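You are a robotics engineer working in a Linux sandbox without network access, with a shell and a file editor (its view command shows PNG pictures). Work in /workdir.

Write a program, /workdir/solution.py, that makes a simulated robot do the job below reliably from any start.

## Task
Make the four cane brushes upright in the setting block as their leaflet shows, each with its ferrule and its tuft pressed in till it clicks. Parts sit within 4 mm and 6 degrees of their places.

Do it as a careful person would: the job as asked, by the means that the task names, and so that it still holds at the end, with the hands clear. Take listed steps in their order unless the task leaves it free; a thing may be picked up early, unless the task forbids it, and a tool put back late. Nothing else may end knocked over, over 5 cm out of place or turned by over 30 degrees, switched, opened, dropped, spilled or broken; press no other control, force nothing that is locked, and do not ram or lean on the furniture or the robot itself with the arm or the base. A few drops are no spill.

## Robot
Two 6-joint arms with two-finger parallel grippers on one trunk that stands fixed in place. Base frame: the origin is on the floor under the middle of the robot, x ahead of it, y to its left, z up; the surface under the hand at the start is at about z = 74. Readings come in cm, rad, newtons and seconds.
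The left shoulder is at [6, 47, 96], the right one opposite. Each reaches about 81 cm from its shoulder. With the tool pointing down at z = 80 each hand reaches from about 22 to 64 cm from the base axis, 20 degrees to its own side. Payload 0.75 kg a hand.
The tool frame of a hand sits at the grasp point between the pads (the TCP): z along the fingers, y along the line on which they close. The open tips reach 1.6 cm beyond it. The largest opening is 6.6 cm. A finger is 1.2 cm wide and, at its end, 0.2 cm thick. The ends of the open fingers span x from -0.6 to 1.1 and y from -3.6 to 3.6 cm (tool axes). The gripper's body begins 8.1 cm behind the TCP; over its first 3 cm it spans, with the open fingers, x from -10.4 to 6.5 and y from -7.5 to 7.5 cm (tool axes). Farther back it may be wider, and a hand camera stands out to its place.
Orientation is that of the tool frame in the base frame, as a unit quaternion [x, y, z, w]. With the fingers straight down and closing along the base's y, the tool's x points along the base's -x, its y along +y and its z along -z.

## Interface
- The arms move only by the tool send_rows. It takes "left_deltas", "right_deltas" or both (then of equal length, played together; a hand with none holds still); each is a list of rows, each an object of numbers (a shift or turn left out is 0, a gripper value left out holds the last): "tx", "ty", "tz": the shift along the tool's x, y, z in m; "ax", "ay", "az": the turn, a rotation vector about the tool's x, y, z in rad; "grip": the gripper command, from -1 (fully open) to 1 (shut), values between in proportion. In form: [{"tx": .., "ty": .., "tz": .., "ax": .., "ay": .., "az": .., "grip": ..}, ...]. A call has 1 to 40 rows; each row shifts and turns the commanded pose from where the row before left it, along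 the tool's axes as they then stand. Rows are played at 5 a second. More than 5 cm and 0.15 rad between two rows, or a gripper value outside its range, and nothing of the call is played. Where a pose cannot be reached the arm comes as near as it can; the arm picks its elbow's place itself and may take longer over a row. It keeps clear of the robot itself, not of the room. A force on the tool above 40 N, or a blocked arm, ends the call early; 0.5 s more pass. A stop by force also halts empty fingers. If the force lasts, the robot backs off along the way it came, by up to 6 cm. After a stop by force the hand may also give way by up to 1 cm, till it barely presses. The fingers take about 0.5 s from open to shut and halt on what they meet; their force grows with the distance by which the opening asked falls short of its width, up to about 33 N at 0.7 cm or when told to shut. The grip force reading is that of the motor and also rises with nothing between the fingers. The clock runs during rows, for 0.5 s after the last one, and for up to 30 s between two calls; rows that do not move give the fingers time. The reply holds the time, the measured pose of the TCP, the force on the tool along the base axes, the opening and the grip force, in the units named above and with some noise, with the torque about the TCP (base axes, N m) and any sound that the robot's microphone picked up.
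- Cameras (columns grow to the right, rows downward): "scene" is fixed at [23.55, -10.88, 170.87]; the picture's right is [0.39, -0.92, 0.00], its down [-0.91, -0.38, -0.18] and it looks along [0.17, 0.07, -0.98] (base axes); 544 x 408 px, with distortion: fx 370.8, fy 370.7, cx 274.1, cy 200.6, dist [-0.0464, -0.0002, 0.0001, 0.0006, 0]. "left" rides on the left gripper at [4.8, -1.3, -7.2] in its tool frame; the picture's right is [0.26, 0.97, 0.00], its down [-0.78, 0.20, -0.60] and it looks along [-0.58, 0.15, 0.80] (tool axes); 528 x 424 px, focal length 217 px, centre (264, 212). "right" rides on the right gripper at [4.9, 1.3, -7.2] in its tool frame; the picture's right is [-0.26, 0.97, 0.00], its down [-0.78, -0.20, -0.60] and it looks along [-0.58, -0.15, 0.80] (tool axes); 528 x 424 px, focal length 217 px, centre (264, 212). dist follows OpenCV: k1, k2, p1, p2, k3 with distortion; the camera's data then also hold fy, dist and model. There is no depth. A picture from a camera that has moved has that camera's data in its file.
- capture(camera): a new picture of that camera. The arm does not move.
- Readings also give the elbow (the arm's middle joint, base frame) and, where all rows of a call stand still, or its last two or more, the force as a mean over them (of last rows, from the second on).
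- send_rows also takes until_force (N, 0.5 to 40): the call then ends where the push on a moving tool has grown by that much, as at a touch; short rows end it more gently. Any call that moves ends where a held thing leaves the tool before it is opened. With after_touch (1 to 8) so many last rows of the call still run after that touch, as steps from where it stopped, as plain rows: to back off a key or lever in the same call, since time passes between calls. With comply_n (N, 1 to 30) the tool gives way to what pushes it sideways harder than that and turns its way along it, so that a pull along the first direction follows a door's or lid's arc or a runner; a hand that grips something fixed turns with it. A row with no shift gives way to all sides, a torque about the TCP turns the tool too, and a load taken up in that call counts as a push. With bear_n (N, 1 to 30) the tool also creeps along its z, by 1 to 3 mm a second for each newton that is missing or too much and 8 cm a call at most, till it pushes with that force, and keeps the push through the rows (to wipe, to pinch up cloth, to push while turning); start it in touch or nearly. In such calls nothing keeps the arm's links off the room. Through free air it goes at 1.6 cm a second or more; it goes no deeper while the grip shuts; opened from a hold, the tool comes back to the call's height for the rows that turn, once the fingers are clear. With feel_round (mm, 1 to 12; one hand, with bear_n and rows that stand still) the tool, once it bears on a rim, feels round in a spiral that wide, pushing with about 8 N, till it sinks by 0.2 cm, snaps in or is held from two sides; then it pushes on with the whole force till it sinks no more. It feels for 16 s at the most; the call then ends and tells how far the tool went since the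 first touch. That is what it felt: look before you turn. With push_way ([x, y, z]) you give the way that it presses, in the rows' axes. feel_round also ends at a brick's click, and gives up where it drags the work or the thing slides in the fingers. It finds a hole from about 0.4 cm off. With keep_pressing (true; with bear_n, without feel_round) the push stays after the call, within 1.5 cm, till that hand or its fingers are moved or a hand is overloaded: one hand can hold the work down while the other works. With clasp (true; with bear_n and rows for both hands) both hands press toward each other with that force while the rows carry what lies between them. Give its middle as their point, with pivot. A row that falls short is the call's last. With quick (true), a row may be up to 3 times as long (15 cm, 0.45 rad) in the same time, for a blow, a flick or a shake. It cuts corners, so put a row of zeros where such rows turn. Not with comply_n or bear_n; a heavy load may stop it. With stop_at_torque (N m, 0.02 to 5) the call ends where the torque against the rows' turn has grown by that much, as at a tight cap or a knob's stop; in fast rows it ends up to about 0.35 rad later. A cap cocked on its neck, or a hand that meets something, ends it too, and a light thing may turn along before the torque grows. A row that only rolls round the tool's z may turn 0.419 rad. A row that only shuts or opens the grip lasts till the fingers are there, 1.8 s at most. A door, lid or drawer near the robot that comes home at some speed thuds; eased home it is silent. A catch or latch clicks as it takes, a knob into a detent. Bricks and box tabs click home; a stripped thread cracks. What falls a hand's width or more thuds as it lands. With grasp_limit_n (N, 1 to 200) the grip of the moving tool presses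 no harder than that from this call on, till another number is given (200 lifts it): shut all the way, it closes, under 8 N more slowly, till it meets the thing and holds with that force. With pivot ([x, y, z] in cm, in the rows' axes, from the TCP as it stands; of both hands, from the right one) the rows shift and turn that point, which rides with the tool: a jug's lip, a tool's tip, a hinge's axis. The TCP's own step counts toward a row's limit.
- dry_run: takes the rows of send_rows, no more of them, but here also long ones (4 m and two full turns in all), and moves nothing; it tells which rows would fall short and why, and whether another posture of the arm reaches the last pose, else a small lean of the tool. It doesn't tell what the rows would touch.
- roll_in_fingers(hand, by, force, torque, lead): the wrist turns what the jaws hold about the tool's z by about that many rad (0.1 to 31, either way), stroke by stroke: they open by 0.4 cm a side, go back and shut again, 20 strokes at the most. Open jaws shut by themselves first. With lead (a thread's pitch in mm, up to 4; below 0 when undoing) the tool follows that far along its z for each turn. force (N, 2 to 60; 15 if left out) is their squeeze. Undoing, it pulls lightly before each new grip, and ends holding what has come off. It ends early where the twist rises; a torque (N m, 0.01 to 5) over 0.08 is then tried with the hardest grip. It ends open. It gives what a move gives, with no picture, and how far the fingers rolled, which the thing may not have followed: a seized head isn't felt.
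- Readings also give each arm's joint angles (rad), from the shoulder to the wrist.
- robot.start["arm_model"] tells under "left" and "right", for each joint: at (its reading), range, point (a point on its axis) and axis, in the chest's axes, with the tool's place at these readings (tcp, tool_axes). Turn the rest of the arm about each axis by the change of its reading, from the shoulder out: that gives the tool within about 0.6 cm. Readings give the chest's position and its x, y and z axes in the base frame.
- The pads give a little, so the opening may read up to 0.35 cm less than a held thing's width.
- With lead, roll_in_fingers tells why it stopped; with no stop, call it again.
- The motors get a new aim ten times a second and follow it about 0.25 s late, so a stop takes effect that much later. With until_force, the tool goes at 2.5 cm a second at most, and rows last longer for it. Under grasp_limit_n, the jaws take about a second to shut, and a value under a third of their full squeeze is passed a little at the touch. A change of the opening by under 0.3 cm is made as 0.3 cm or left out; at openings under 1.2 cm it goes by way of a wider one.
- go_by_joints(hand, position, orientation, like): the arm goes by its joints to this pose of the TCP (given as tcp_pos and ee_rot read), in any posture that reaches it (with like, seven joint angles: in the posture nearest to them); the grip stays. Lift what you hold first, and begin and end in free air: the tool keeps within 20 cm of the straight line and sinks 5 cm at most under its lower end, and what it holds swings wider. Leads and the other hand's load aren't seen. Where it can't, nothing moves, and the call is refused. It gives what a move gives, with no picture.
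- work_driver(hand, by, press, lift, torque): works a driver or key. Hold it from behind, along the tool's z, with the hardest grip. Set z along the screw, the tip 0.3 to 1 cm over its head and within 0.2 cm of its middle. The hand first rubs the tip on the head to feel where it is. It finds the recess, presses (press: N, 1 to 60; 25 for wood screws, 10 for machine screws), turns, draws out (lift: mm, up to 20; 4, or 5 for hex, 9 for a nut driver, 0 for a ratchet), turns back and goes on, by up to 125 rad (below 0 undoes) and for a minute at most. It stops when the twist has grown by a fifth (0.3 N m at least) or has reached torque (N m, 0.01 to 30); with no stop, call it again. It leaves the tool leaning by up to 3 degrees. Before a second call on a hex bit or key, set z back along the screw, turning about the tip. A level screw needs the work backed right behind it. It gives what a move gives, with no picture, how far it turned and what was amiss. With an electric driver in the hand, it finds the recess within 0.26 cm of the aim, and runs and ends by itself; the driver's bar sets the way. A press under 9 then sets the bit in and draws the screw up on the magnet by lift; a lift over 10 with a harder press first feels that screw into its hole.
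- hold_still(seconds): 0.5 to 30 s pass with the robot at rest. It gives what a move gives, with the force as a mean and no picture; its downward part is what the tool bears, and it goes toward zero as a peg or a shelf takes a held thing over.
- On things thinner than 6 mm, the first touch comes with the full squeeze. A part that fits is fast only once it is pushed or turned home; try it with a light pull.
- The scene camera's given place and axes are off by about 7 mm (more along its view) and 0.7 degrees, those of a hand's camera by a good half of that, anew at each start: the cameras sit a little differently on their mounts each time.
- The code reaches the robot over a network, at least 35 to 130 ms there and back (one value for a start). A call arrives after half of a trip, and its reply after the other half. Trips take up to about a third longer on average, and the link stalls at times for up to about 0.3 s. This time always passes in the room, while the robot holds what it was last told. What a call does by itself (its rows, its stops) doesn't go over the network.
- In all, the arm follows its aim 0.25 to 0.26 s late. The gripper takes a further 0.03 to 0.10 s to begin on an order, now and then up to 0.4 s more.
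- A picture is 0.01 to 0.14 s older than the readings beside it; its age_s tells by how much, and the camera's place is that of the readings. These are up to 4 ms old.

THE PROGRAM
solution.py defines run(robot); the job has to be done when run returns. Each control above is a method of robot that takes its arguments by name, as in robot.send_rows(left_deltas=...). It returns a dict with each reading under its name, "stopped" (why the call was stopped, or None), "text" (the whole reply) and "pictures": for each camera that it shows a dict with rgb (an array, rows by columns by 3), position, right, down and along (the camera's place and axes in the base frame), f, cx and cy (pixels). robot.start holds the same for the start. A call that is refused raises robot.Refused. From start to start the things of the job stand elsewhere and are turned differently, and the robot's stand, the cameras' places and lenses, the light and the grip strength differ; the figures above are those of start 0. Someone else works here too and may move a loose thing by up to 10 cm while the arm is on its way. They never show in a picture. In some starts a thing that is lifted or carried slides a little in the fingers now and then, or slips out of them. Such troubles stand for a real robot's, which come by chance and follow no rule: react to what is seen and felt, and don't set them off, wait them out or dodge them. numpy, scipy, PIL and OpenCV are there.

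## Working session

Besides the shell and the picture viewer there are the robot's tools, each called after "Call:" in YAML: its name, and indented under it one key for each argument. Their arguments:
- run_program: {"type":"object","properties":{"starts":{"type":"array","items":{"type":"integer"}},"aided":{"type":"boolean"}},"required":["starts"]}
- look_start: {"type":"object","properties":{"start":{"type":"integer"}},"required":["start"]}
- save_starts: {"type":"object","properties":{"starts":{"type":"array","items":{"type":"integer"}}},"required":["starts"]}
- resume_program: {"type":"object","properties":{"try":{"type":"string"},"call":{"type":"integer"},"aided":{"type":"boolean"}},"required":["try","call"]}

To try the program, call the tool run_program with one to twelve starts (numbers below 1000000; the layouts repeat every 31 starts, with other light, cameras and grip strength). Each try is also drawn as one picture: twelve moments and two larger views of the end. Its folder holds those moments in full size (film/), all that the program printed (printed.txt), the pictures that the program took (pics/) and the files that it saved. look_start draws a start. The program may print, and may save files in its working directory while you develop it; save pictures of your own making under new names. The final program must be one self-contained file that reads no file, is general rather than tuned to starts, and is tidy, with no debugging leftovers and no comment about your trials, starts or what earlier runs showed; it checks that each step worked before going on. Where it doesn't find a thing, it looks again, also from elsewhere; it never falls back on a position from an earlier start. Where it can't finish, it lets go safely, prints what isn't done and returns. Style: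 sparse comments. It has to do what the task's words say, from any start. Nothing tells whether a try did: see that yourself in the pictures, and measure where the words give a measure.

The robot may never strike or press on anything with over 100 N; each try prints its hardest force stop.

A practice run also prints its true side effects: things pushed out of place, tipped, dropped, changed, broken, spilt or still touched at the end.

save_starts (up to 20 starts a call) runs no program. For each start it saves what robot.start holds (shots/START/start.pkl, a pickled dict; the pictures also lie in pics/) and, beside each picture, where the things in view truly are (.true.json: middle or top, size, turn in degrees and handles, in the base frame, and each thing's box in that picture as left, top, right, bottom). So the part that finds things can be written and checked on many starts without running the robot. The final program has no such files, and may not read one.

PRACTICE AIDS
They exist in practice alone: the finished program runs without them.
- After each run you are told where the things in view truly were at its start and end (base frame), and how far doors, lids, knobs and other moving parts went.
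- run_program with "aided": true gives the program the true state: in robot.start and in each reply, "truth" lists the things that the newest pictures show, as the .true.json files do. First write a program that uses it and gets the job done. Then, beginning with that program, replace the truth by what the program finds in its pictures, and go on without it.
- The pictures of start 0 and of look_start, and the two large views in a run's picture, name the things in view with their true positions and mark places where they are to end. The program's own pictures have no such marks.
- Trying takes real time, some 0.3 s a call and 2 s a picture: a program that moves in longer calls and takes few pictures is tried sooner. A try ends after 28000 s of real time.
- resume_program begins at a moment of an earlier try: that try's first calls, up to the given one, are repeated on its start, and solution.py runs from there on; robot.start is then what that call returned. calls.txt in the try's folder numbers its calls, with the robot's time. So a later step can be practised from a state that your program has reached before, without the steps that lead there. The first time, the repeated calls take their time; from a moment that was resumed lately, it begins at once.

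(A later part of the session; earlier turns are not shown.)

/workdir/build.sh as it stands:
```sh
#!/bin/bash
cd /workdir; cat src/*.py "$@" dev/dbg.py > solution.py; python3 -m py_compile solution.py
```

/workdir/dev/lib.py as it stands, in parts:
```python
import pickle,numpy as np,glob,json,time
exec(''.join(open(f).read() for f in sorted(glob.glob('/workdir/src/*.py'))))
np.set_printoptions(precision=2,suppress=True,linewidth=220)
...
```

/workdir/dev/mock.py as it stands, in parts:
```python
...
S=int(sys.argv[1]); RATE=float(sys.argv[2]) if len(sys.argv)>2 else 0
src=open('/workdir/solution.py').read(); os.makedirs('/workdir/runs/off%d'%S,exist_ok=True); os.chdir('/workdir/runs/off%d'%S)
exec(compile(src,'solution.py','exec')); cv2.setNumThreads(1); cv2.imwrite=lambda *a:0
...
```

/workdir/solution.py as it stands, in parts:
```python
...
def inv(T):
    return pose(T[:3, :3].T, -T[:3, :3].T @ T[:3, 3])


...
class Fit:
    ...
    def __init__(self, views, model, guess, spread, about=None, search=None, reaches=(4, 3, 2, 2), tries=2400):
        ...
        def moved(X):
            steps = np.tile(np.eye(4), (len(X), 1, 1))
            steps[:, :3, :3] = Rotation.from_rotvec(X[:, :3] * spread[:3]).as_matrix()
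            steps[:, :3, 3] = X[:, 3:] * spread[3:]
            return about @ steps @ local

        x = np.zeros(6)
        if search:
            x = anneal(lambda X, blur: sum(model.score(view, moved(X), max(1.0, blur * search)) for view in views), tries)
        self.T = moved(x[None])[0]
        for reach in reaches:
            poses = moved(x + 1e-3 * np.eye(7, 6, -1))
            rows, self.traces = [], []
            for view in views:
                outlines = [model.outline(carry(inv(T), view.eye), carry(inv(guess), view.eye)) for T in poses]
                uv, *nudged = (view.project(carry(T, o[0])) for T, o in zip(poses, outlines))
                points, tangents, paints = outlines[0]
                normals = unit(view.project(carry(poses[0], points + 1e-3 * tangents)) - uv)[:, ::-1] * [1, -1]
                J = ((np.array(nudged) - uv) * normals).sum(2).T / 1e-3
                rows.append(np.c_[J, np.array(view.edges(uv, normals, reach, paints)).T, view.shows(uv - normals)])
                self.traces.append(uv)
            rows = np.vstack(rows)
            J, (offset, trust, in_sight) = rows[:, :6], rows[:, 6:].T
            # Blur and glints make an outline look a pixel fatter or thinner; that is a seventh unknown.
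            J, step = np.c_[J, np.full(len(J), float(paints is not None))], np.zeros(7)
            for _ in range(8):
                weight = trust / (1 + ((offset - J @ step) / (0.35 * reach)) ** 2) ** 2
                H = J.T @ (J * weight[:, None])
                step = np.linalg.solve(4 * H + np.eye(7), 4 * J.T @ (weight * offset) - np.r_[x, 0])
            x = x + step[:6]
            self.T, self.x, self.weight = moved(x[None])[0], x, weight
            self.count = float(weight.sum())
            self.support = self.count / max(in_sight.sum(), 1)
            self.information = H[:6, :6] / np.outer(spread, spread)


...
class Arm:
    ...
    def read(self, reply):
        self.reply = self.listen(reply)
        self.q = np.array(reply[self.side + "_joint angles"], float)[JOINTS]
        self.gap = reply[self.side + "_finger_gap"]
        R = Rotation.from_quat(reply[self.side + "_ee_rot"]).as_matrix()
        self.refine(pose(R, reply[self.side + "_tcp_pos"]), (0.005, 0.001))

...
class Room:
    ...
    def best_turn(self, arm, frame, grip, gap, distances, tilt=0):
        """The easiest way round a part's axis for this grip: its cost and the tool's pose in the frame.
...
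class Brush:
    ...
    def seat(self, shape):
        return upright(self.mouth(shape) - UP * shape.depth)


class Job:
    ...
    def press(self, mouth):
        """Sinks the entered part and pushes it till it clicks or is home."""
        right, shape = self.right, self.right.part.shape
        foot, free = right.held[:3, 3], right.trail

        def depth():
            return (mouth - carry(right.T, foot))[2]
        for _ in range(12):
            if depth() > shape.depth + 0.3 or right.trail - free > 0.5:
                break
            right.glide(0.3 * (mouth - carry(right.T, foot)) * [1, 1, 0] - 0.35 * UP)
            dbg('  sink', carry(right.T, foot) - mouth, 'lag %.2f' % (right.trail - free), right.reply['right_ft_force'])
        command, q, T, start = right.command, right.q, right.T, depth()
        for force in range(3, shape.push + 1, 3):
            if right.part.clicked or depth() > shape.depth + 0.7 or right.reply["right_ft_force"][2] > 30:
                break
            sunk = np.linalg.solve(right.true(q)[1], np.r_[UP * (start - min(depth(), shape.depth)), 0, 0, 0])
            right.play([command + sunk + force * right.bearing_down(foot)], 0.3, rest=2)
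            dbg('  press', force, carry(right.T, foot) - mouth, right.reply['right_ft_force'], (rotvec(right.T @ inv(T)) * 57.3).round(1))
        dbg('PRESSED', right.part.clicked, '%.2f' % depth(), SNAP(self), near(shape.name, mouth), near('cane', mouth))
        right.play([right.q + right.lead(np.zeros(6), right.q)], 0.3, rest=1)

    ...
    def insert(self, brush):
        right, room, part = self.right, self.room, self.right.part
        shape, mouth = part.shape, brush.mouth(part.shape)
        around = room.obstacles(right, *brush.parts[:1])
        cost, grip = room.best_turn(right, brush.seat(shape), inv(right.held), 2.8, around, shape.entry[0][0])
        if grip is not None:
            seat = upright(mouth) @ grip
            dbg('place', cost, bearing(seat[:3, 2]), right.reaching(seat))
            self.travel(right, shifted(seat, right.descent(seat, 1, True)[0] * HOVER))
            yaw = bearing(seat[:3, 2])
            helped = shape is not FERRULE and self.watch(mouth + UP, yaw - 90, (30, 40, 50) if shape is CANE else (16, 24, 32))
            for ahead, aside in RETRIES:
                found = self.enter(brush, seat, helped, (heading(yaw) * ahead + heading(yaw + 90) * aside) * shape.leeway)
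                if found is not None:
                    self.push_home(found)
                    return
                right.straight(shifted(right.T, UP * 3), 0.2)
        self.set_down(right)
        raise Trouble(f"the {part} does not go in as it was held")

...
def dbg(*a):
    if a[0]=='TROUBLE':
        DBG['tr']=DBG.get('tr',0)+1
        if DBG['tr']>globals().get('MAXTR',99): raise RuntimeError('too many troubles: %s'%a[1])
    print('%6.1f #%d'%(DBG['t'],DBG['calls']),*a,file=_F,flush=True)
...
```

```bash
cd /workdir && cat > dev/final.py <<'EOF'
"""Builds the tidy solution.py from src."""
import glob,re,ast,sys
s=''.join(open(f).read() for f in sorted(glob.glob('/workdir/src/*.py')))
s=''.join(l for l in s.splitlines(True) if not l.strip().startswith(('dbg(','TRACE.')))
def sub(a,b):
    global s
    assert s.count(a)==1,(s.count(a),a)
    s=s.replace(a,b)
sub("rows, self.traces = [], []","rows = []")
sub("                self.traces.append(uv)\n","")
sub("self.T, self.x, self.weight = moved(x[None])[0], x, weight","self.T = moved(x[None])[0]")
sub("command, q, T, start = right.command, right.q, right.T, depth()","command, q, start = right.command, right.q, depth()")
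sub("cost, grip = room.best_turn(right, brush.seat(shape), inv(right.held), 2.8, around, shape.entry[0][0])","_, grip = room.best_turn(right, brush.seat(shape), inv(right.held), 2.8, around, shape.entry[0][0])")
s=s.rstrip()+'\n'
assert 'dbg' not in s and 'TRACE' not in s
ast.parse(s)
open(sys.argv[1] if len(sys.argv)>1 else '/workdir/solution.py','w').write(s)
EOF
python3 dev/final.py /tmp/final.py && wc /tmp/final.py && python3 -m pyflakes /tmp/final.py 2>&1 | head; awk 'length>130' /tmp/final.py | wc -l; grep -n "#" /tmp/final.py
./build.sh && (python3 dev/mock.py 3 > /tmp/m3.txt 2>&1 & python3 dev/mock.py 4 0.01 > /tmp/m4.txt 2>&1 & python3 dev/mock.py 5 0.02 > /tmp/m5.txt 2>&1; wait); tail -n 12 /tmp/m3.txt /tmp/m4.txt /tmp/m5.txt; nproc
```

```text
 1666 10197 81561 /tmp/final.py
python3.13: No module named pyflakes
0
12:# Lengths are in cm. Poses are 4 x 4 matrices. A part's axis points from its foot to its top.
96:# ---------------------------------------------------------------- pictures
247:            # Blur and glints make an outline look a pixel fatter or thinner; that is a seventh unknown.
260:# ---------------------------------------------------------------- what things look like
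330:# Brightness, redness and yellowness as logarithms relative to the table, then the spread of each.
488:# ---------------------------------------------------------------- arms
495:# Joint offsets, sag of three joints, turn and shift of the tool, shift of the arm's foot.
670:    # ---- motion
791:# ---------------------------------------------------------------- finding things
881:# ---------------------------------------------------------------- keeping clear
1065:# ---------------------------------------------------------------- the job
1067:# Where the hands look from: place in the block's frame, yaw and pitch. The second list reaches farther out.
1073:# Where the left hand, and mirrored the right one, waits while the scene camera looks.
1075:# Where to try a socket again, in leeways ahead and to the left.
1101:    # ---- moving
1149:    # ---- seeing
1298:    # ---- taking and leaving
1420:    # ---- putting in
1561:    # ---- the whole
==> /tmp/m3.txt <==
numpy/_core/fromnumeric.py:3860: RuntimeWarning: Mean of empty slice.
  return _methods._mean(a, axis=axis, dtype=dtype,
numpy/_core/_methods.py:136: RuntimeWarning: invalid value encountered in divide
  ret = um.true_divide(
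All four brushes are made.
robot 1164 s, cpu 62 s

==> /tmp/m4.txt <==
numpy/_core/fromnumeric.py:3860: RuntimeWarning: Mean of empty slice.
  return _methods._mean(a, axis=axis, dtype=dtype,
numpy/_core/_methods.py:136: RuntimeWarning: invalid value encountered in divide
  ret = um.true_divide(
Trouble with the red brush: the right arm stopped: the held thing left the tool.
Trouble with the red brush: the fingers have missed the flax tuft.
Trouble with the red brush: the fingers have missed the flax tuft.
Trouble with the red brush: the fingers have missed the flax tuft.
Trouble with the red brush: the fingers have missed the flax tuft.
Trouble with the red brush: the fingers have missed the flax tuft.
All four brushes are made.
robot 1477 s, cpu 79 s

==> /tmp/m5.txt <==
Trouble with the white brush: no ferrule is to be found.
Trouble with the white brush: no ferrule is to be found.
Trouble with the white brush: no ferrule is to be found.
Trouble with the white brush: no ferrule is to be found.
Trouble with the white brush: no ferrule is to be found.
Trouble with the white brush: no ferrule is to be found.
Trouble with the white brush: no ferrule is to be found.
Trouble with the white brush: no ferrule is to be found.
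Trouble with the white brush: no ferrule is to be found.
Trouble with the white brush: no ferrule is to be found.
Not done: the ferrule of the white brush, the tuft of the white brush.
robot 2587 s, cpu 93 s
2
```

```bash
cd /workdir && grep -n -E "TROUBLE|take |gap|examined" runs/off4/dbg.txt | grep -n -A12 "held thing left" | cut -c1-200 | head -24; echo; grep -E "TROUBLE|=====" runs/off5/dbg.txt | cut -c1-120 | head -24; grep -E "found ferrule" runs/off5/dbg.txt | cut -c1-330 | tail -8 | head -4
```

```text
42:420:1034.8 #792 TROUBLE the right arm stopped: the held thing left the tool
43-422:1056.1 #805 take right flax tuft 2.8 (75, 16, 4.9, array([ 0.88,  1.05,  1.03,  1.29, -0.6 , -1.06]))
44-430:1069.3 #818 gap 0.0 [-0.01 -0.    2.5 ]
45-431:1070.4 #819 TROUBLE the fingers have missed the flax tuft
46-433:1087.3 #830 take right flax tuft 2.8 (75, 16, 4.9, array([ 0.88,  1.05,  1.03,  1.29, -0.6 , -1.06]))
47-441:1101.7 #843 gap 0.0 [-0.01 -0.    2.5 ]
48-442:1102.8 #844 TROUBLE the fingers have missed the flax tuft
49-444:1119.7 #855 take right flax tuft 2.8 (75, 16, 4.9, array([ 0.88,  1.05,  1.03,  1.29, -0.6 , -1.06]))
50-452:1134.1 #868 gap 0.0 [-0.01 -0.    2.5 ]
51-453:1135.2 #869 TROUBLE the fingers have missed the flax tuft
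52-455:1152.1 #880 take right flax tuft 2.8 (75, 16, 4.9, array([ 0.88,  1.05,  1.03,  1.29, -0.6 , -1.06]))
53-463:1166.5 #893 gap 0.0 [-0.01 -0.    2.5 ]
54-464:1167.6 #894 TROUBLE the fingers have missed the flax tuft

  41.8 #35 ===== cane red
 180.8 #147 ===== cane blue
 290.5 #234 ===== cane black
 441.2 #349 ===== cane white
 552.7 #436 ===== ferrule red
 608.5 #475 TROUBLE the right arm stopped: the held thing left the tool
 620.7 #485 ===== ferrule blue
 739.8 #577 ===== ferrule black
 816.2 #640 ===== ferrule white
 931.0 #719 TROUBLE no ferrule is to be found
1055.0 #802 TROUBLE no ferrule is to be found
1179.0 #885 TROUBLE no ferrule is to be found
1303.0 #968 TROUBLE no ferrule is to be found
1427.0 #1051 TROUBLE no ferrule is to be found
1551.0 #1134 TROUBLE no ferrule is to be found
1560.2 #1140 ===== ferrule white
1676.8 #1219 TROUBLE no ferrule is to be found
1800.8 #1302 TROUBLE no ferrule is to be found
1924.8 #1385 TROUBLE no ferrule is to be found
2048.8 #1468 TROUBLE no ferrule is to be found
2172.8 #1551 TROUBLE no ferrule is to be found
2296.8 #1634 TROUBLE no ferrule is to be found
2306.0 #1640 ===== tuft blue
2391.4 #1705 ===== tuft red
1848.2 #1334   found ferrule  [(0.7, '[60.7  1.  83. ]/[ 0.  0. 90.]', None)]
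1924.8 #1385   found ferrule  [(0.7, '[60.7  1.  83. ]/[ 0.  0. 90.]', None)]
1972.2 #1417   found ferrule  [(0.7, '[60.7  1.  83. ]/[ 0.  0. 90.]', None)]
2048.8 #1468   found ferrule  [(0.7, '[60.7  1.  83. ]/[ 0.  0. 90.]', None)]
```

```bash
cd /workdir && ./build.sh && cp -r src old/src_036
```

```text
(no output)
```

Call:
run_program:
  starts: [104,105,106,107,108,109,110,111,112,113,114,115]

```text
start 104: the program ran to its end; ended at 1489 s after 943 calls; force stops 0; side effects: none; picture: runs/036_start104/film.png
truly, at the start (base frame, cm): red-bound cane middle [49.4, 16.3, 75.5], turned -173.0 degrees; copper ferrule middle [44.6, 2.3, 74.9], turned -51.0 degrees; blue-bound cane middle [40.2, 15.2, 75.5], turned -173.0 degrees; copper ferrule middle [51.4, 2.3, 74.9], turned -77.0 degrees; black-bound cane middle [53.9, 16.8, 75.5], turned -173.0 degrees; copper ferrule middle [54.0, -1.8, 74.9], turned -98.0 degrees; white-bound cane middle [44.8, 15.8, 75.5], turned -173.0 degrees; copper ferrule middle [50.9, -7.1, 74.9], turned -112.0 degrees; flax tuft middle [47.0, -22.6, 79.0], turned -78.0 degrees; iris leaf tuft middle [36.8, -24.8, 79.0], turned -78.0 degrees; pine needle tuft middle [52.0, -21.6, 79.0], turned -78.0 degrees; coconut fibre tuft middle [41.9, -23.7, 79.0], turned -78.0 degrees; tuft holder middle [44.4, -23.2, 75.1], turned -78.0 degrees; cane rest middle [46.9, 16.0, 74.6], turned -84.0 degrees; black thumb nut middle [45.2, -46.1, 74.8], turned -90.0 degrees
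truly, at the end (base frame, cm): red-bound cane middle [60.7, 1.0, 79.7], turned -162.0 degrees; copper ferrule middle [60.6, 1.0, 83.9], turned -52.0 degrees; blue-bound cane middle [60.7, -5.0, 79.7], turned -110.0 degrees; copper ferrule middle [60.7, -11.0, 83.9], turned -87.0 degrees; black-bound cane middle [60.7, -11.0, 79.7], turned -97.0 degrees; copper ferrule middle [60.7, -17.0, 83.9], turned -103.0 degrees; white-bound cane middle [60.7, -17.0, 79.7], turned -82.0 degrees; copper ferrule middle [60.7, -4.9, 83.9], turned -88.0 degrees; flax tuft middle [60.7, 1.0, 87.7], turned -70.0 degrees; iris leaf tuft middle [60.7, -5.0, 87.7], turned -88.0 degrees; pine needle tuft middle [60.7, -11.0, 87.7], turned -78.0 degrees; coconut fibre tuft middle [60.7, -17.0, 87.7], turned 1.0 degrees; tuft holder middle [44.3, -23.0, 75.1], turned -79.0 degrees; black thumb nut middle [45.2, -46.1, 74.8], turned -90.0 degrees; black thumb nut middle [50.8, -46.1, 74.8], turned -90.0 degrees; black thumb nut middle [45.2, -51.5, 74.8], turned -90.0 degrees
All four brushes are made.

start 105: the program ran to its end; ended at 1541 s after 967 calls; force stops 0; side effects: none; picture: runs/036_start105/film.png
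truly, at the start (base frame, cm): red-bound cane middle [56.0, 16.5, 75.5], turned -153.0 degrees; copper ferrule middle [46.3, 0.6, 74.9], turned -112.0 degrees; blue-bound cane middle [47.7, 12.4, 75.5], turned -153.0 degrees; copper ferrule middle [46.9, -4.6, 74.9], turned -61.0 degrees; black-bound cane middle [60.1, 18.6, 75.5], turned -153.0 degrees; copper ferrule middle [46.4, -12.2, 74.9], turned -103.0 degrees; white-bound cane middle [51.9, 14.5, 75.5], turned -153.0 degrees; copper ferrule middle [49.5, -17.8, 74.9], turned -97.0 degrees; flax tuft middle [54.8, -27.2, 79.0], turned -77.0 degrees; iris leaf tuft middle [44.7, -29.6, 79.0], turned -77.0 degrees; pine needle tuft middle [59.9, -26.0, 79.0], turned -77.0 degrees; coconut fibre tuft middle [49.8, -28.4, 79.0], turned -77.0 degrees; cane rest middle [53.7, 15.4, 74.6], turned -63.0 degrees; tuft holder middle [52.3, -27.8, 75.1], turned -77.0 degrees
truly, at the end (base frame, cm): red-bound cane middle [60.7, 1.0, 79.7], turned -159.0 degrees; copper ferrule middle [60.7, -5.0, 83.9], turned -112.0 degrees; blue-bound cane middle [60.7, -5.0, 79.7], turned -108.0 degrees; copper ferrule middle [60.7, -11.0, 83.9], turned -87.0 degrees; black-bound cane middle [60.7, -11.0, 79.7], turned -79.0 degrees; copper ferrule middle [60.7, 1.0, 83.9], turned -93.0 degrees; white-bound cane middle [60.7, -17.0, 79.7], turned -73.0 degrees; copper ferrule middle [60.7, -17.0, 83.9], turned -105.0 degrees; flax tuft middle [60.7, 1.0, 87.7], turned -61.0 degrees; iris leaf tuft middle [60.7, -5.0, 87.7], turned -83.0 degrees; pine needle tuft middle [60.7, -11.0, 87.7], turned -126.0 degrees; coconut fibre tuft middle [60.7, -17.0, 87.7], turned -28.0 degrees; black thumb nut middle [45.2, -46.1, 74.8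], turned -90.0 degrees; tuft holder middle [51.6, -28.2, 75.1], turned -77.0 degrees; black thumb nut middle [50.8, -46.1, 74.8], turned -90.0 degrees; black thumb nut middle [45.2, -51.5, 74.8], turned -90.0 degrees
All four brushes are made.

start 106: the program ran to its end; ended at 1505 s after 957 calls; force stops 0; side effects: none; picture: runs/036_start106/film.png
truly, at the start (base frame, cm): red-bound cane middle [56.1, 20.3, 75.5], turned -160.0 degrees; copper ferrule middle [54.0, -7.1, 74.9], turned -60.0 degrees; blue-bound cane middle [47.4, 17.3, 75.5], turned -160.0 degrees; copper ferrule middle [45.8, 1.0, 74.9], turned -89.0 degrees; black-bound cane middle [60.5, 21.8, 75.5], turned -160.0 degrees; copper ferrule middle [46.6, -4.0, 74.9], turned -122.0 degrees; white-bound cane middle [51.8, 18.8, 75.5], turned -160.0 degrees; copper ferrule middle [46.1, -12.3, 74.9], turned -81.0 degrees; flax tuft middle [55.6, -25.2, 79.0], turned -88.0 degrees; iris leaf tuft middle [45.2, -25.6, 79.0], turned -88.0 degrees; pine needle tuft middle [60.8, -25.1, 79.0], turned -88.0 degrees; coconut fibre tuft middle [50.4, -25.4, 79.0], turned -88.0 degrees; cane rest middle [53.7, 19.5, 74.6], turned -71.0 degrees; tuft holder middle [53.0, -25.3, 75.1], turned -88.0 degrees; black thumb nut middle [45.2, -46.1, 74.8], turned -90.0 degrees
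truly, at the end (base frame, cm): red-bound cane middle [60.7, 1.0, 79.7], turned -108.0 degrees; copper ferrule middle [60.7, -16.9, 83.9], turned -86.0 degrees; blue-bound cane middle [60.7, -5.0, 79.7], turned -139.0 degrees; copper ferrule middle [60.7, 1.0, 83.9], turned -78.0 degrees; black-bound cane middle [60.7, -11.0, 79.7], turned -97.0 degrees; copper ferrule middle [60.7, -10.9, 83.9], turned -147.0 degrees; white-bound cane middle [60.7, -17.0, 79.7], turned -63.0 degrees; copper ferrule middle [60.8, -5.0, 83.9], turned -81.0 degrees; flax tuft middle [60.7, 1.0, 87.7], turned -121.0 degrees; iris leaf tuft middle [60.7, -5.0, 87.7], turned -79.0 degrees; pine needle tuft middle [60.7, -11.0, 87.7], turned -134.0 degrees; coconut fibre tuft middle [60.7, -17.0, 87.7], turned -50.0 degrees; black thumb nut middle [45.2, -46.1, 74.8], turned -90.0 degrees; tuft holder middle [52.4, -25.5, 75.1], turned -88.0 degrees; black thumb nut middle [50.8, -46.1, 74.8], turned -90.0 degrees; black thumb nut middle [45.2, -51.5, 74.8], turned -90.0 degrees
All four brushes are made.

start 107: the program ran to its end; ended at 1669 s after 1045 calls; force stops 0; side effects: none; picture: runs/036_start107/film.png
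truly, at the start (base frame, cm): red-bound cane middle [54.5, 16.0, 75.5], turned -152.0 degrees; copper ferrule middle [45.1, 1.4, 74.9], turned -59.0 degrees; blue-bound cane middle [46.4, 11.8, 75.5], turned -152.0 degrees; copper ferrule middle [53.1, 2.3, 74.9], turned -129.0 degrees; black-bound cane middle [58.6, 18.2, 75.5], turned -152.0 degrees; copper ferrule middle [48.2, -10.8, 74.9], turned -90.0 degrees; white-bound cane middle [50.5, 13.9, 75.5], turned -152.0 degrees; copper ferrule middle [48.6, -15.2, 74.9], turned -100.0 degrees; flax tuft middle [59.9, -27.0, 79.0], turned -99.0 degrees; iris leaf tuft middle [49.6, -25.4, 79.0], turned -99.0 degrees; pine needle tuft middle [65.0, -27.8, 79.0], turned -99.0 degrees; coconut fibre tuft middle [54.7, -26.2, 79.0], turned -99.0 degrees; tuft holder middle [57.3, -26.6, 75.1], turned -99.0 degrees; cane rest middle [52.3, 14.9, 74.6], turned -62.0 degrees; black thumb nut middle [45.2, -46.1, 74.8], turned -90.0 degrees
truly, at the end (base frame, cm): red-bound cane middle [60.7, 1.0, 79.7], turned -146.0 degrees; copper ferrule middle [60.7, 1.0, 83.9], turned -47.0 degrees; blue-bound cane middle [60.7, -5.0, 79.7], turned -88.0 degrees; copper ferrule middle [60.7, -16.9, 83.9], turned -169.0 degrees; black-bound cane middle [60.7, -11.0, 79.7], turned -119.0 degrees; copper ferrule middle [60.7, -5.0, 83.9], turned -99.0 degrees; white-bound cane middle [60.7, -17.0, 79.7], turned -56.0 degrees; copper ferrule middle [60.7, -11.0, 83.9], turned -108.0 degrees; flax tuft middle [60.7, 1.0, 87.7], turned -119.0 degrees; iris leaf tuft middle [60.7, -5.0, 87.7], turned -80.0 degrees; pine needle tuft middle [60.7, -11.0, 87.7], turned -138.0 degrees; coconut fibre tuft middle [60.7, -17.0, 87.7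], turned -66.0 degrees; black thumb nut middle [45.2, -46.1, 74.8], turned -90.0 degrees; black thumb nut middle [50.8, -46.1, 74.8], turned -90.0 degrees; black thumb nut middle [45.2, -51.5, 74.8], turned -90.0 degrees; tuft holder middle [56.6, -26.4, 75.1], turned -99.0 degrees
Trouble with the white brush: the left arm stopped in row 1 (left hand): the held thing left the tool; the commanded pose is now the measured one.
All four brushes are made.

start 108: the program ran to its end; ended at 1531 s after 1002 calls; force stops 0; side effects: none; picture: runs/036_start108/film.png
truly, at the start (base frame, cm): red-bound cane middle [52.3, 11.3, 75.5], turned 145.0 degrees; copper ferrule middle [51.9, -0.1, 74.9], turned -65.0 degrees; blue-bound cane middle [44.8, 16.6, 75.5], turned 145.0 degrees; copper ferrule middle [43.5, -6.0, 74.9], turned -73.0 degrees; black-bound cane middle [56.0, 8.6, 75.5], turned 145.0 degrees; copper ferrule middle [51.2, -4.4, 74.9], turned -76.0 degrees; white-bound cane middle [48.6, 14.0, 75.5], turned 145.0 degrees; copper ferrule middle [54.0, -18.9, 74.9], turned -56.0 degrees; flax tuft middle [55.6, -30.1, 79.0], turned -109.0 degrees; iris leaf tuft middle [45.8, -26.8, 79.0], turned -109.0 degrees; pine needle tuft middle [60.5, -31.8, 79.0], turned -109.0 degrees; coconut fibre tuft middle [50.7, -28.5, 79.0], turned -109.0 degrees; cane rest middle [50.3, 12.8, 74.6], turned -126.0 degrees; tuft holder middle [53.2, -29.3, 75.1], turned -109.0 degrees; black thumb nut middle [45.2, -46.1, 74.8], turned -90.0 degrees
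truly, at the end (base frame, cm): red-bound cane middle [60.7, 1.0, 79.7], turned -125.0 degrees; copper ferrule middle [60.7, -11.0, 83.9], turned -89.0 degrees; blue-bound cane middle [60.7, -5.0, 79.7], turned -78.0 degrees; copper ferrule middle [60.7, 1.1, 83.9], turned -83.0 degrees; black-bound cane middle [60.7, -11.0, 79.7], turned -88.0 degrees; copper ferrule middle [60.7, -4.9, 83.9], turned -93.0 degrees; white-bound cane middle [60.7, -17.0, 79.7], turned -57.0 degrees; copper ferrule middle [60.7, -17.0, 83.9], turned -37.0 degrees; flax tuft middle [60.7, 1.0, 87.7], turned -88.0 degrees; iris leaf tuft middle [60.7, -5.0, 87.7], turned -86.0 degrees; pine needle tuft middle [60.7, -11.0, 87.7], turned -102.0 degrees; coconut fibre tuft middle [60.7, -17.0, 87.7], turned -59.0 degrees; black thumb nut middle [45.2, -46.1, 74.8], turned -90.0 degrees; tuft holder middle [52.7, -29.5, 75.1], turned -107.0 degrees; black thumb nut middle [50.8, -46.1, 74.8], turned -90.0 degrees; black thumb nut middle [45.2, -51.5, 74.8], turned -90.0 degrees
All four brushes are made.

start 109: the program ran to its end; ended at 1797 s after 1198 calls; force stops 0; side effects: none; picture: runs/036_start109/film.png
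truly, at the start (base frame, cm): red-bound cane middle [45.8, 15.0, 75.5], turned -144.0 degrees; copper ferrule middle [43.3, 0.0, 74.9], turned -73.0 degrees; blue-bound cane middle [38.3, 9.7, 75.5], turned -144.0 degrees; copper ferrule middle [48.6, -5.9, 74.9], turned -98.0 degrees; black-bound cane middle [49.5, 17.6, 75.5], turned -144.0 degrees; copper ferrule middle [50.7, -0.9, 74.9], turned -59.0 degrees; white-bound cane middle [42.0, 12.3, 75.5], turned -144.0 degrees; copper ferrule middle [42.4, -9.1, 74.9], turned -73.0 degrees; flax tuft middle [45.5, -27.4, 79.0], turned -63.0 degrees; iris leaf tuft middle [36.2, -32.2, 79.0], turned -63.0 degrees; pine needle tuft middle [50.1, -25.1, 79.0], turned -63.0 degrees; coconut fibre tuft middle [40.8, -29.8, 79.0], turned -63.0 degrees; cane rest middle [43.7, 13.5, 74.6], turned -55.0 degrees; tuft holder middle [43.2, -28.6, 75.1], turned -63.0 degrees; black thumb nut middle [45.2, -46.1, 74.8], turned -90.0 degrees
truly, at the end (base frame, cm): red-bound cane middle [60.7, 1.0, 79.7], turned -145.0 degrees; copper ferrule middle [60.7, -5.0, 83.9], turned -75.0 degrees; blue-bound cane middle [60.7, -5.0, 79.7], turned -107.0 degrees; copper ferrule middle [60.7, -11.0, 83.9], turned -115.0 degrees; black-bound cane middle [60.7, -11.0, 79.7], turned -95.0 degrees; copper ferrule middle [60.7, -17.0, 83.9], turned -68.0 degrees; white-bound cane middle [60.7, -17.0, 79.7], turned -34.0 degrees; copper ferrule middle [60.7, 1.0, 83.9], turned -66.0 degrees; flax tuft middle [60.7, 1.0, 87.7], turned -26.0 degrees; iris leaf tuft middle [60.7, -5.0, 87.7], turned -88.0 degrees; pine needle tuft middle [60.7, -11.0, 87.7], turned -64.0 degrees; coconut fibre tuft middle [60.7, -17.0, 87.7], turned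 15.0 degrees; tuft holder middle [43.2, -28.7, 75.1], turned -63.0 degrees; black thumb nut middle [45.2, -46.1, 74.8], turned -90.0 degrees; black thumb nut middle [50.8, -46.1, 74.8], turned -90.0 degrees; black thumb nut middle [45.2, -51.5, 74.8], turned -90.0 degrees
All four brushes are made.

start 110: the program ran to its end; ended at 425 s after 181 calls; force stops 0; side effects: cane flax is still touched; picture: runs/036_start110/film.png
truly, at the start (base frame, cm): red-bound cane middle [52.8, 11.8, 75.5], turned -170.0 degrees; copper ferrule middle [50.2, -0.3, 74.9], turned -69.0 degrees; blue-bound cane middle [43.8, 10.3, 75.5], turned -170.0 degrees; copper ferrule middle [51.4, -7.0, 74.9], turned -113.0 degrees; black-bound cane middle [57.4, 12.5, 75.5], turned -170.0 degrees; copper ferrule middle [54.2, -21.6, 74.9], turned -72.0 degrees; white-bound cane middle [48.3, 11.0, 75.5], turned -170.0 degrees; copper ferrule middle [51.6, -15.3, 74.9], turned -107.0 degrees; flax tuft middle [55.4, -33.6, 79.0], turned -107.0 degrees; iris leaf tuft middle [45.5, -30.5, 79.0], turned -107.0 degrees; pine needle tuft middle [60.4, -35.1, 79.0], turned -107.0 degrees; coconut fibre tuft middle [50.5, -32.0, 79.0], turned -107.0 degrees; cane rest middle [50.4, 11.4, 74.6], turned -81.0 degrees; tuft holder middle [53.0, -32.8, 75.1], turned -107.0 degrees; black thumb nut middle [45.2, -46.1, 74.8], turned -90.0 degrees; black thumb nut middle [50.8, -46.1, 74.8], turned -90.0 degrees
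truly, at the end (base frame, cm): red-bound cane middle [35.5, 32.8, 94.9], turned 171.0 degrees; copper ferrule middle [50.2, -0.3, 74.9], turned -69.0 degrees; blue-bound cane middle [43.7, 10.3, 75.6], turned -170.0 degrees; copper ferrule middle [51.4, -7.0, 74.9], turned -113.0 degrees; black-bound cane middle [57.3, 12.6, 75.6], turned -170.0 degrees; copper ferrule middle [54.2, -21.6, 74.9], turned -72.0 degrees; white-bound cane middle [48.2, 11.0, 75.6], turned -170.0 degrees; copper ferrule middle [51.6, -15.3, 74.9], turned -107.0 degrees; flax tuft middle [55.4, -33.6, 79.0], turned -107.0 degrees; iris leaf tuft middle [45.5, -30.5, 79.0], turned -107.0 degrees; pine needle tuft middle [60.4, -35.1, 79.0], turned -107.0 degrees; coconut fibre tuft middle [50.5, -32.0, 79.0], turned -107.0 degrees; black thumb nut middle [45.2, -46.1, 74.8], turned -90.0 degrees; tuft holder middle [53.0, -32.8, 75.1], turned -107.0 degrees; black thumb nut middle [50.8, -46.1, 74.8], turned -90.0 degrees; black thumb nut middle [45.2, -51.5, 74.8], turned -90.0 degrees
 cane down.
Trouble with the black brush: no place to put the red cane down.
Trouble with the black brush: no place to put the red cane down.
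Trouble with the black brush: no place to put the red cane down.
Trouble with the white brush: no place to put the red cane down.
Trouble with the white brush: no place to put the red cane down.
Trouble with the white brush: no place to put the red cane down.
Trouble with the white brush: no place to put the red cane down.
Trouble with the white brush: no place to put the red cane down.
Trouble with the white brush: no place to put the red cane down.
Trouble with the red brush: no place to put the red cane down.
Trouble with the red brush: no place to put the red cane down.
Trouble with the red brush: no place to put the red cane down.
Trouble with the red brush: no place to put the red cane down.
Trouble with the red brush: no place to put the red cane down.
Trouble with the red brush: no place to put the red cane down.
Trouble with the blue brush: no place to put the red cane down.
Trouble with the blue brush: no place to put the red cane down.
Trouble with the blue brush: no place to put the red cane down.
Trouble with the blue brush: no place to put the red cane down.
Trouble with the blue brush: no place to put the red cane down.
Trouble with the blue brush: no place to put the red cane down.
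Trouble with the black brush: no place to put the red cane down.
Trouble with the black brush: no place to put the red cane down.
Trouble with the black brush: no place to put the red cane down.
Trouble with the black brush: no place to put the red cane down.
Trouble with the black brush: no place to put the red cane down.
Trouble with the black brush: no place to put the red cane down.
Trouble with the white brush: no place to put the red cane down.
Trouble with the white brush: no place to put the red cane down.
Trouble with the white brush: no place to put the red cane down.
Trouble with the white brush: no place to put the red cane down.
Trouble with the white brush: no place to put the red cane down.
Trouble with the white brush: no place to put the red cane down.
Not done: the cane of the red brush, the ferrule of the red brush, the tuft of the red brush, the cane of the blue brush, the ferrule of the blue brush, the tuft of the blue brush, the cane of the black brush, the ferrule of the black brush, the tuft of the black brush, the cane of the white brush, the ferrule of the white brush, the tuft of the white brush.

start 111: the program ran to its end; ended at 1518 s after 998 calls; force stops 0; side effects: none; picture: runs/036_start111/film.png
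truly, at the start (base frame, cm): red-bound cane middle [60.2, 15.6, 75.5], turned -176.0 degrees; copper ferrule middle [47.7, 7.1, 74.9], turned -125.0 degrees; blue-bound cane middle [51.0, 15.1, 75.5], turned -176.0 degrees; copper ferrule middle [44.4, -13.9, 74.9], turned -97.0 degrees; black-bound cane middle [64.8, 15.8, 75.5], turned -176.0 degrees; copper ferrule middle [53.7, -3.6, 74.9], turned -95.0 degrees; white-bound cane middle [55.6, 15.4, 75.5], turned -176.0 degrees; copper ferrule middle [49.0, -19.7, 74.9], turned -100.0 degrees; flax tuft middle [52.3, -32.0, 79.0], turned -112.0 degrees; iris leaf tuft middle [42.6, -28.1, 79.0], turned -112.0 degrees; pine needle tuft middle [57.1, -34.0, 79.0], turned -112.0 degrees; coconut fibre tuft middle [47.5, -30.0, 79.0], turned -112.0 degrees; cane rest middle [57.7, 15.5, 74.6], turned -87.0 degrees; tuft holder middle [49.9, -31.0, 75.1], turned -112.0 degrees
truly, at the end (base frame, cm): red-bound cane middle [60.7, 1.0, 79.7], turned -171.0 degrees; copper ferrule middle [60.7, -4.9, 83.9], turned -130.0 degrees; blue-bound cane middle [60.7, -5.0, 79.7], turned -143.0 degrees; copper ferrule middle [60.7, 1.1, 83.9], turned -92.0 degrees; black-bound cane middle [60.7, -11.0, 79.7], turned -108.0 degrees; copper ferrule middle [60.7, -17.0, 83.9], turned -111.0 degrees; white-bound cane middle [60.7, -17.0, 79.7], turned -85.0 degrees; copper ferrule middle [60.7, -11.0, 83.9], turned -48.0 degrees; flax tuft middle [60.7, 1.0, 87.7], turned -89.0 degrees; iris leaf tuft middle [60.7, -5.0, 87.7], turned -89.0 degrees; pine needle tuft middle [60.7, -11.0, 87.7], turned -97.0 degrees; coconut fibre tuft middle [60.7, -17.0, 87.7], turned -54.0 degrees; tuft holder middle [49.5, -30.9, 75.1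], turned -111.0 degrees; black thumb nut middle [45.2, -46.1, 74.8], turned -90.0 degrees; black thumb nut middle [50.8, -46.1, 74.8], turned -90.0 degrees; black thumb nut middle [45.2, -51.5, 74.8], turned -90.0 degrees
All four brushes are made.

start 112: the program ran to its end; ended at 1497 s after 962 calls; force stops 0; side effects: none; picture: runs/036_start112/film.png
truly, at the start (base frame, cm): red-bound cane middle [54.4, 16.3, 75.5], turned -178.0 degrees; copper ferrule middle [47.0, 5.5, 74.9], turned -94.0 degrees; blue-bound cane middle [45.2, 16.1, 75.5], turned -178.0 degrees; copper ferrule middle [51.3, -3.5, 74.9], turned -79.0 degrees; black-bound cane middle [59.0, 16.5, 75.5], turned -178.0 degrees; copper ferrule middle [46.8, -2.1, 74.9], turned -79.0 degrees; white-bound cane middle [49.8, 16.2, 75.5], turned -178.0 degrees; copper ferrule middle [53.5, -11.2, 74.9], turned -128.0 degrees; flax tuft middle [55.2, -31.7, 79.0], turned -121.0 degrees; iris leaf tuft middle [46.2, -26.4, 79.0], turned -121.0 degrees; pine needle tuft middle [59.6, -34.4, 79.0], turned -121.0 degrees; coconut fibre tuft middle [50.7, -29.0, 79.0], turned -121.0 degrees; tuft holder middle [52.9, -30.4, 75.1], turned -121.0 degrees; cane rest middle [51.9, 16.3, 74.6], turned -88.0 degrees; black thumb nut middle [45.2, -46.1, 74.8], turned -90.0 degrees; black thumb nut middle [50.8, -46.1, 74.8], turned -90.0 degrees
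truly, at the end (base frame, cm): red-bound cane middle [60.7, 1.0, 79.7], turned -151.0 degrees; copper ferrule middle [60.7, -5.0, 83.9], turned -110.0 degrees; blue-bound cane middle [60.7, -5.0, 79.7], turned -110.0 degrees; copper ferrule middle [60.7, -11.0, 83.9], turned -104.0 degrees; black-bound cane middle [60.7, -11.0, 79.7], turned -58.0 degrees; copper ferrule middle [60.7, 1.0, 83.9], turned -80.0 degrees; white-bound cane middle [60.7, -17.0, 79.7], turned -66.0 degrees; copper ferrule middle [60.7, -17.0, 83.9], turned -145.0 degrees; flax tuft middle [60.7, 1.0, 87.7], turned -89.0 degrees; iris leaf tuft middle [60.7, -5.0, 87.7], turned -91.0 degrees; pine needle tuft middle [60.7, -11.0, 87.7], turned -105.0 degrees; coconut fibre tuft middle [60.7, -17.0, 87.7], turned -73.0 degrees; black thumb nut middle [45.2, -46.1, 74.8], turned -90.0 degrees; tuft holder middle [52.4, -30.7, 75.1], turned -121.0 degrees; black thumb nut middle [50.8, -46.1, 74.8], turned -90.0 degrees; black thumb nut middle [45.2, -51.5, 74.8], turned -90.0 degrees
All four brushes are made.

start 113: the program ran to its end; ended at 1485 s after 969 calls; force stops 0; side effects: none; picture: runs/036_start113/film.png
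truly, at the start (base frame, cm): red-bound cane middle [52.0, 12.2, 75.5], turned -160.0 degrees; copper ferrule middle [47.5, -0.8, 74.9], turned -90.0 degrees; blue-bound cane middle [43.3, 9.2, 75.5], turned -160.0 degrees; copper ferrule middle [48.3, -6.3, 74.9], turned -94.0 degrees; black-bound cane middle [56.4, 13.7, 75.5], turned -160.0 degrees; copper ferrule middle [50.3, -12.5, 74.9], turned -78.0 degrees; white-bound cane middle [47.7, 10.7, 75.5], turned -160.0 degrees; copper ferrule middle [42.8, -16.5, 74.9], turned -119.0 degrees; flax tuft middle [49.6, -28.5, 79.0], turned -123.0 degrees; iris leaf tuft middle [40.8, -22.8, 79.0], turned -123.0 degrees; pine needle tuft middle [53.9, -31.3, 79.0], turned -123.0 degrees; coconut fibre tuft middle [45.2, -25.7, 79.0], turned -123.0 degrees; cane rest middle [49.6, 11.4, 74.6], turned -71.0 degrees; brass bearing block middle [44.9, -68.0, 75.1], turned -99.0 degrees; brass bearing block middle [44.9, -62.5, 75.1], turned -95.0 degrees; brass bearing block middle [50.7, -68.0, 75.1], turned -87.0 degrees
truly, at the end (base frame, cm): red-bound cane middle [60.7, 1.0, 79.7], turned -106.0 degrees; copper ferrule middle [60.7, -5.0, 83.9], turned -100.0 degrees; blue-bound cane middle [60.7, -5.0, 79.7], turned -113.0 degrees; copper ferrule middle [60.7, -11.0, 83.9], turned -59.0 degrees; black-bound cane middle [60.7, -11.0, 79.7], turned -82.0 degrees; copper ferrule middle [60.7, -17.0, 83.9], turned -44.0 degrees; white-bound cane middle [60.7, -17.0, 79.7], turned -57.0 degrees; copper ferrule middle [60.6, 1.0, 83.9], turned -46.0 degrees; flax tuft middle [60.7, 1.0, 87.7], turned -121.0 degrees; iris leaf tuft middle [60.7, -5.0, 87.7], turned -95.0 degrees; pine needle tuft middle [60.7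, -11.0, 87.7], turned -102.0 degrees; coconut fibre tuft middle [60.7, -17.0, 87.7], turned -68.0 degrees; tuft holder middle [46.9, -27.1, 75.1], turned -124.0 degrees; black thumb nut middle [45.2, -46.1, 74.8], turned -90.0 degrees; black thumb nut middle [50.8, -46.1, 74.8], turned -90.0 degrees; black thumb nut middle [45.2, -51.5, 74.8], turned -90.0 degrees
All four brushes are made.

start 114: the program ran to its end; ended at 1495 s after 963 calls; force stops 0; side effects: none; picture: runs/036_start114/film.png
truly, at the start (base frame, cm): red-bound cane middle [48.4, 13.4, 75.5], turned -154.0 degrees; copper ferrule middle [42.9, -8.1, 74.9], turned -98.0 degrees; blue-bound cane middle [40.0, 9.5, 75.5], turned -154.0 degrees; copper ferrule middle [53.0, -11.8, 74.9], turned -86.0 degrees; black-bound cane middle [52.5, 15.3, 75.5], turned -154.0 degrees; copper ferrule middle [50.4, -20.7, 74.9], turned -68.0 degrees; white-bound cane middle [44.2, 11.4, 75.5], turned -154.0 degrees; copper ferrule middle [44.6, -12.2, 74.9], turned -93.0 degrees; flax tuft middle [66.3, -27.8, 79.0], turned -77.0 degrees; iris leaf tuft middle [56.2, -30.2, 79.0], turned -77.0 degrees; pine needle tuft middle [71.3, -26.6, 79.0], turned -77.0 degrees; coconut fibre tuft middle [61.2, -29.0, 79.0], turned -77.0 degrees; cane rest middle [46.1, 12.3, 74.6], turned -65.0 degrees; black thumb nut middle [45.2, -46.1, 74.8], turned -90.0 degrees; black thumb nut middle [50.8, -46.1, 74.8], turned -90.0 degrees; tuft holder middle [63.7, -28.4, 75.1], turned -77.0 degrees
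truly, at the end (base frame, cm): red-bound cane middle [60.7, 1.0, 79.7], turned -153.0 degrees; copper ferrule middle [60.7, 1.1, 83.9], turned -87.0 degrees; blue-bound cane middle [60.7, -5.0, 79.7], turned -77.0 degrees; copper ferrule middle [60.7, -17.1, 83.9], turned -95.0 degrees; black-bound cane middle [60.7, -11.0, 79.7], turned -82.0 degrees; copper ferrule middle [60.7, -10.9, 83.9], turned -70.0 degrees; white-bound cane middle [60.7, -17.0, 79.7], turned -124.0 degrees; copper ferrule middle [60.8, -5.0, 83.9], turned -93.0 degrees; flax tuft middle [60.7, 1.0, 87.7], turned -60.0 degrees; iris leaf tuft middle [60.7, -5.0, 87.7], turned -76.0 degrees; pine needle tuft middle [60.7, -11.0, 87.7], turned -124.0 degrees; coconut fibre tuft middle [60.7, -17.0, 87.7], turned -61.0 degrees; black thumb nut middle [45.2, -46.1, 74.8], turned -90.0 degrees; black thumb nut middle [50.8, -46.1, 74.8], turned -90.0 degrees; black thumb nut middle [45.2, -51.5, 74.8], turned -90.0 degrees; black thumb nut middle [50.8, -51.5, 74.8], turned -90.0 degrees
All four brushes are made.

start 115: the program ran to its end; ended at 1557 s after 984 calls; force stops 0; side effects: none; picture: runs/036_start115/film.png
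truly, at the start (base frame, cm): red-bound cane middle [54.2, 13.9, 75.5], turned -168.0 degrees; copper ferrule middle [54.3, -12.0, 74.9], turned -76.0 degrees; blue-bound cane middle [45.2, 12.0, 75.5], turned -168.0 degrees; copper ferrule middle [45.5, -2.5, 74.9], turned -62.0 degrees; black-bound cane middle [58.7, 14.8, 75.5], turned -168.0 degrees; copper ferrule middle [51.9, -0.6, 74.9], turned -77.0 degrees; white-bound cane middle [49.7, 13.0, 75.5], turned -168.0 degrees; copper ferrule middle [48.3, -17.9, 74.9], turned -83.0 degrees; flax tuft middle [64.4, -34.5, 79.0], turned -100.0 degrees; iris leaf tuft middle [54.1, -32.7, 79.0], turned -100.0 degrees; pine needle tuft middle [69.5, -35.4, 79.0], turned -100.0 degrees; coconut fibre tuft middle [59.3, -33.6, 79.0], turned -100.0 degrees; brass bearing block middle [44.9, -68.0, 75.1], turned -99.0 degrees; brass bearing block middle [44.9, -62.5, 75.1], turned -95.0 degrees; brass bearing block middle [50.7, -68.0, 75.1], turned -87.0 degrees; brass bearing block middle [44.9, -57.0, 75.1], turned -91.0 degrees
truly, at the end (base frame, cm): red-bound cane middle [60.7, 1.0, 79.7], turned -107.0 degrees; copper ferrule middle [60.7, -17.0, 83.9], turned -85.0 degrees; blue-bound cane middle [60.7, -5.0, 79.7], turned -109.0 degrees; copper ferrule middle [60.7, 1.0, 83.9], turned -59.0 degrees; black-bound cane middle [60.7, -11.0, 79.7], turned -83.0 degrees; copper ferrule middle [60.7, -10.9, 83.9], turned -81.0 degrees; white-bound cane middle [60.7, -17.0, 79.7], turned -119.0 degrees; copper ferrule middle [60.7, -5.0, 83.9], turned -83.0 degrees; flax tuft middle [60.7, 1.0, 87.7], turned -60.0 degrees; iris leaf tuft middle [60.7, -5.0, 87.7], turned -93.0 degrees; pine needle tuft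 middle [60.7, -11.0, 87.7], turned -74.0 degrees; coconut fibre tuft middle [60.7, -17.0, 87.7], turned -68.0 degrees; black thumb nut middle [45.2, -46.1, 74.8], turned -90.0 degrees; black thumb nut middle [50.8, -46.1, 74.8], turned -90.0 degrees; black thumb nut middle [45.2, -51.5, 74.8], turned -90.0 degrees; black thumb nut middle [50.8, -51.5, 74.8], turned -90.0 degrees
All four brushes are made.
```

```bash
cd /workdir && head -8 runs/036_start110/printed.txt; grep -v TEXT runs/036_start110/dbg.txt | sed -n '/=====/,$p' | cut -c1-210 | head -70
```

```text
Trouble with the red brush: the red cane has shifted in the fingers.
Trouble with the red brush: no place to put the red cane down.
Trouble with the red brush: no place to put the red cane down.
Trouble with the red brush: no place to put the red cane down.
Trouble with the red brush: no place to put the red cane down.
Trouble with the red brush: no place to put the red cane down.
Trouble with the blue brush: no place to put the red cane down.
Trouble with the blue brush: no place to put the red cane down.
  57.4 #37 ===== cane red
  78.9 #40   block left sup 0.75 n 223 [ 0.09 -0.    0.06] [-0.01  0.11 -0.01]
  85.4 #43   block left sup 0.79 n 71 [-0.16 -0.35 -0.03] [ 0.01 -0.04  0.05]
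  85.4 #43   examined red cane [0.74 0.32 0.04] [52.25 16.78 75.66]/[ 10.3 -79.7   0.2] [52.34 16.74 75.46]/[  9.8 -80.2   0.8] None
  85.4 #43 take left red cane 1.0 (105, -81, 3.8, array([ 0.56,  0.93,  1.1 ,  0.26,  0.97, -1.05]))
  93.8 #47   block left sup 0.77 n 220 [-0.01 -0.02 -0.06] [ 0.    0.05 -0.01]
  93.8 #47   part red cane sup 0.62 n 68 [0.66 1.  ] [ 1.7  0.3  0.1 -0.1  0.6  0.2] [52.27 16.99 75.61]/[ 10.1 -79.9  -0.1] None
  98.3 #51   block left sup 0.77 n 220 [ 0.05 -0.02  0.07] [-0.02  0.07  0.04]
  98.3 #51   part red cane sup 0.61 n 137 [0.66 1.  ] [ 2.1  0.4  0.2 -0.1  0.6  0.3] [52.25 16.99 75.65]/[ 10.1 -79.9  -0.4] None
  98.3 #51   cone 2.2 miss [-0.03 -0.01 -0.06] rot [-0.4 -0.1  0.1] [  6.  -5. -11.   1.   5.  -2.] [0.13 0.01 1.  ]
 100.2 #52   cone 1.2 miss [ 0.09 -0.02  0.03] rot [-0.4 -0.1  0. ] [ 7. -9. -2.  0. -1. -1.] 
 101.3 #54   part red cane sup 0.57 n 192 [0.67 1.  ] [ 2.   0.4  0.2 -0.1  0.5 -0.2] [52.27 16.92 75.58]/[ 10.1 -79.9  -0.3] None
 101.3 #54   cone 0.5 miss [-0.08 -0.01  0.06] rot [-0.3 -0.2  0. ] [ 5. -8. -6.  0.  3. -2.] 
 102.8 #55   cone 0 miss [-0.05  0.14 -0.12] rot [-0.2 -0.1  0. ] [ 6. -8. -8.  1.  3. -1.] 
 104.2 #56 gap 1.73 [ 0.02 -0.11  3.55]
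 107.1 #58   held red cane 0 0.56 [0.64 0.83] [ 3.88 -0.06 -0.13] s 3.64 [51.89 17.02 79.81]/[ 10.4 -79.6  -0.9] None
 119.4 #63   held red cane 0 0.09 [0.16 0.78] [3.82 0.04 0.07] s 3.53 [44.27  2.   84.34]/[-1.2 -0.5 88.7] None
 119.4 #63   SWUNG 0.26 [0.2  0.92] [-1.31  2.01  0.87 -0.27  0.42 -1.66] [42.27  4.79 85.66]/[ 32.1 -49.7  21.6]
 119.4 #63 TROUBLE the red cane has shifted in the fingers
 124.0 #66 TROUBLE no place to put the red cane down
 130.1 #69 TROUBLE no place to put the red cane down
 134.5 #71 TROUBLE no place to put the red cane down
 140.7 #73 TROUBLE no place to put the red cane down
 145.0 #75 TROUBLE no place to put the red cane down
 163.3 #81 ===== cane blue
 163.3 #81 TROUBLE no place to put the red cane down
 168.2 #83 TROUBLE no place to put the red cane down
 173.1 #85 TROUBLE no place to put the red cane down
 177.7 #87 TROUBLE no place to put the red cane down
 184.6 #89 TROUBLE no place to put the red cane down
 189.4 #91 TROUBLE no place to put the red cane down
 197.7 #95 ===== cane black
 197.7 #95 TROUBLE no place to put the red cane down
 204.6 #97 TROUBLE no place to put the red cane down
 209.3 #99 TROUBLE no place to put the red cane down
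 213.5 #101 TROUBLE no place to put the red cane down
 220.3 #103 TROUBLE no place to put the red cane down
 224.7 #105 TROUBLE no place to put the red cane down
 233.6 #109 ===== cane white
 233.6 #109 TROUBLE no place to put the red cane down
 240.9 #111 TROUBLE no place to put the red cane down
 245.7 #113 TROUBLE no place to put the red cane down
 250.9 #115 TROUBLE no place to put the red cane down
 256.9 #117 TROUBLE no place to put the red cane down
 261.6 #119 TROUBLE no place to put the red cane down
 271.3 #123 ===== cane red
 271.3 #123 TROUBLE no place to put the red cane down
 278.2 #125 TROUBLE no place to put the red cane down
 282.8 #127 TROUBLE no place to put the red cane down
 287.0 #129 TROUBLE no place to put the red cane down
 293.2 #131 TROUBLE no place to put the red cane down
 297.9 #133 TROUBLE no place to put the red cane down
 306.9 #137 ===== cane blue
 306.9 #137 TROUBLE no place to put the red cane down
 315.4 #139 TROUBLE no place to put the red cane down
 320.0 #141 TROUBLE no place to put the red cane down
 324.7 #143 TROUBLE no place to put the red cane down
 331.9 #145 TROUBLE no place to put the red cane down
 336.5 #147 TROUBLE no place to put the red cane down
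 346.1 #151 ===== cane black
 346.1 #151 TROUBLE no place to put the red cane down
 353.7 #153 TROUBLE no place to put the red cane down
 358.6 #155 TROUBLE no place to put the red cane down
 363.6 #157 TROUBLE no place to put the red cane down
 370.0 #159 TROUBLE no place to put the red cane down
 374.8 #161 TROUBLE no place to put the red cane down
 383.7 #165 ===== cane white
 383.7 #165 TROUBLE no place to put the red cane down
 390.7 #167 TROUBLE no place to put the red cane down
 395.4 #169 TROUBLE no place to put the red cane down
```

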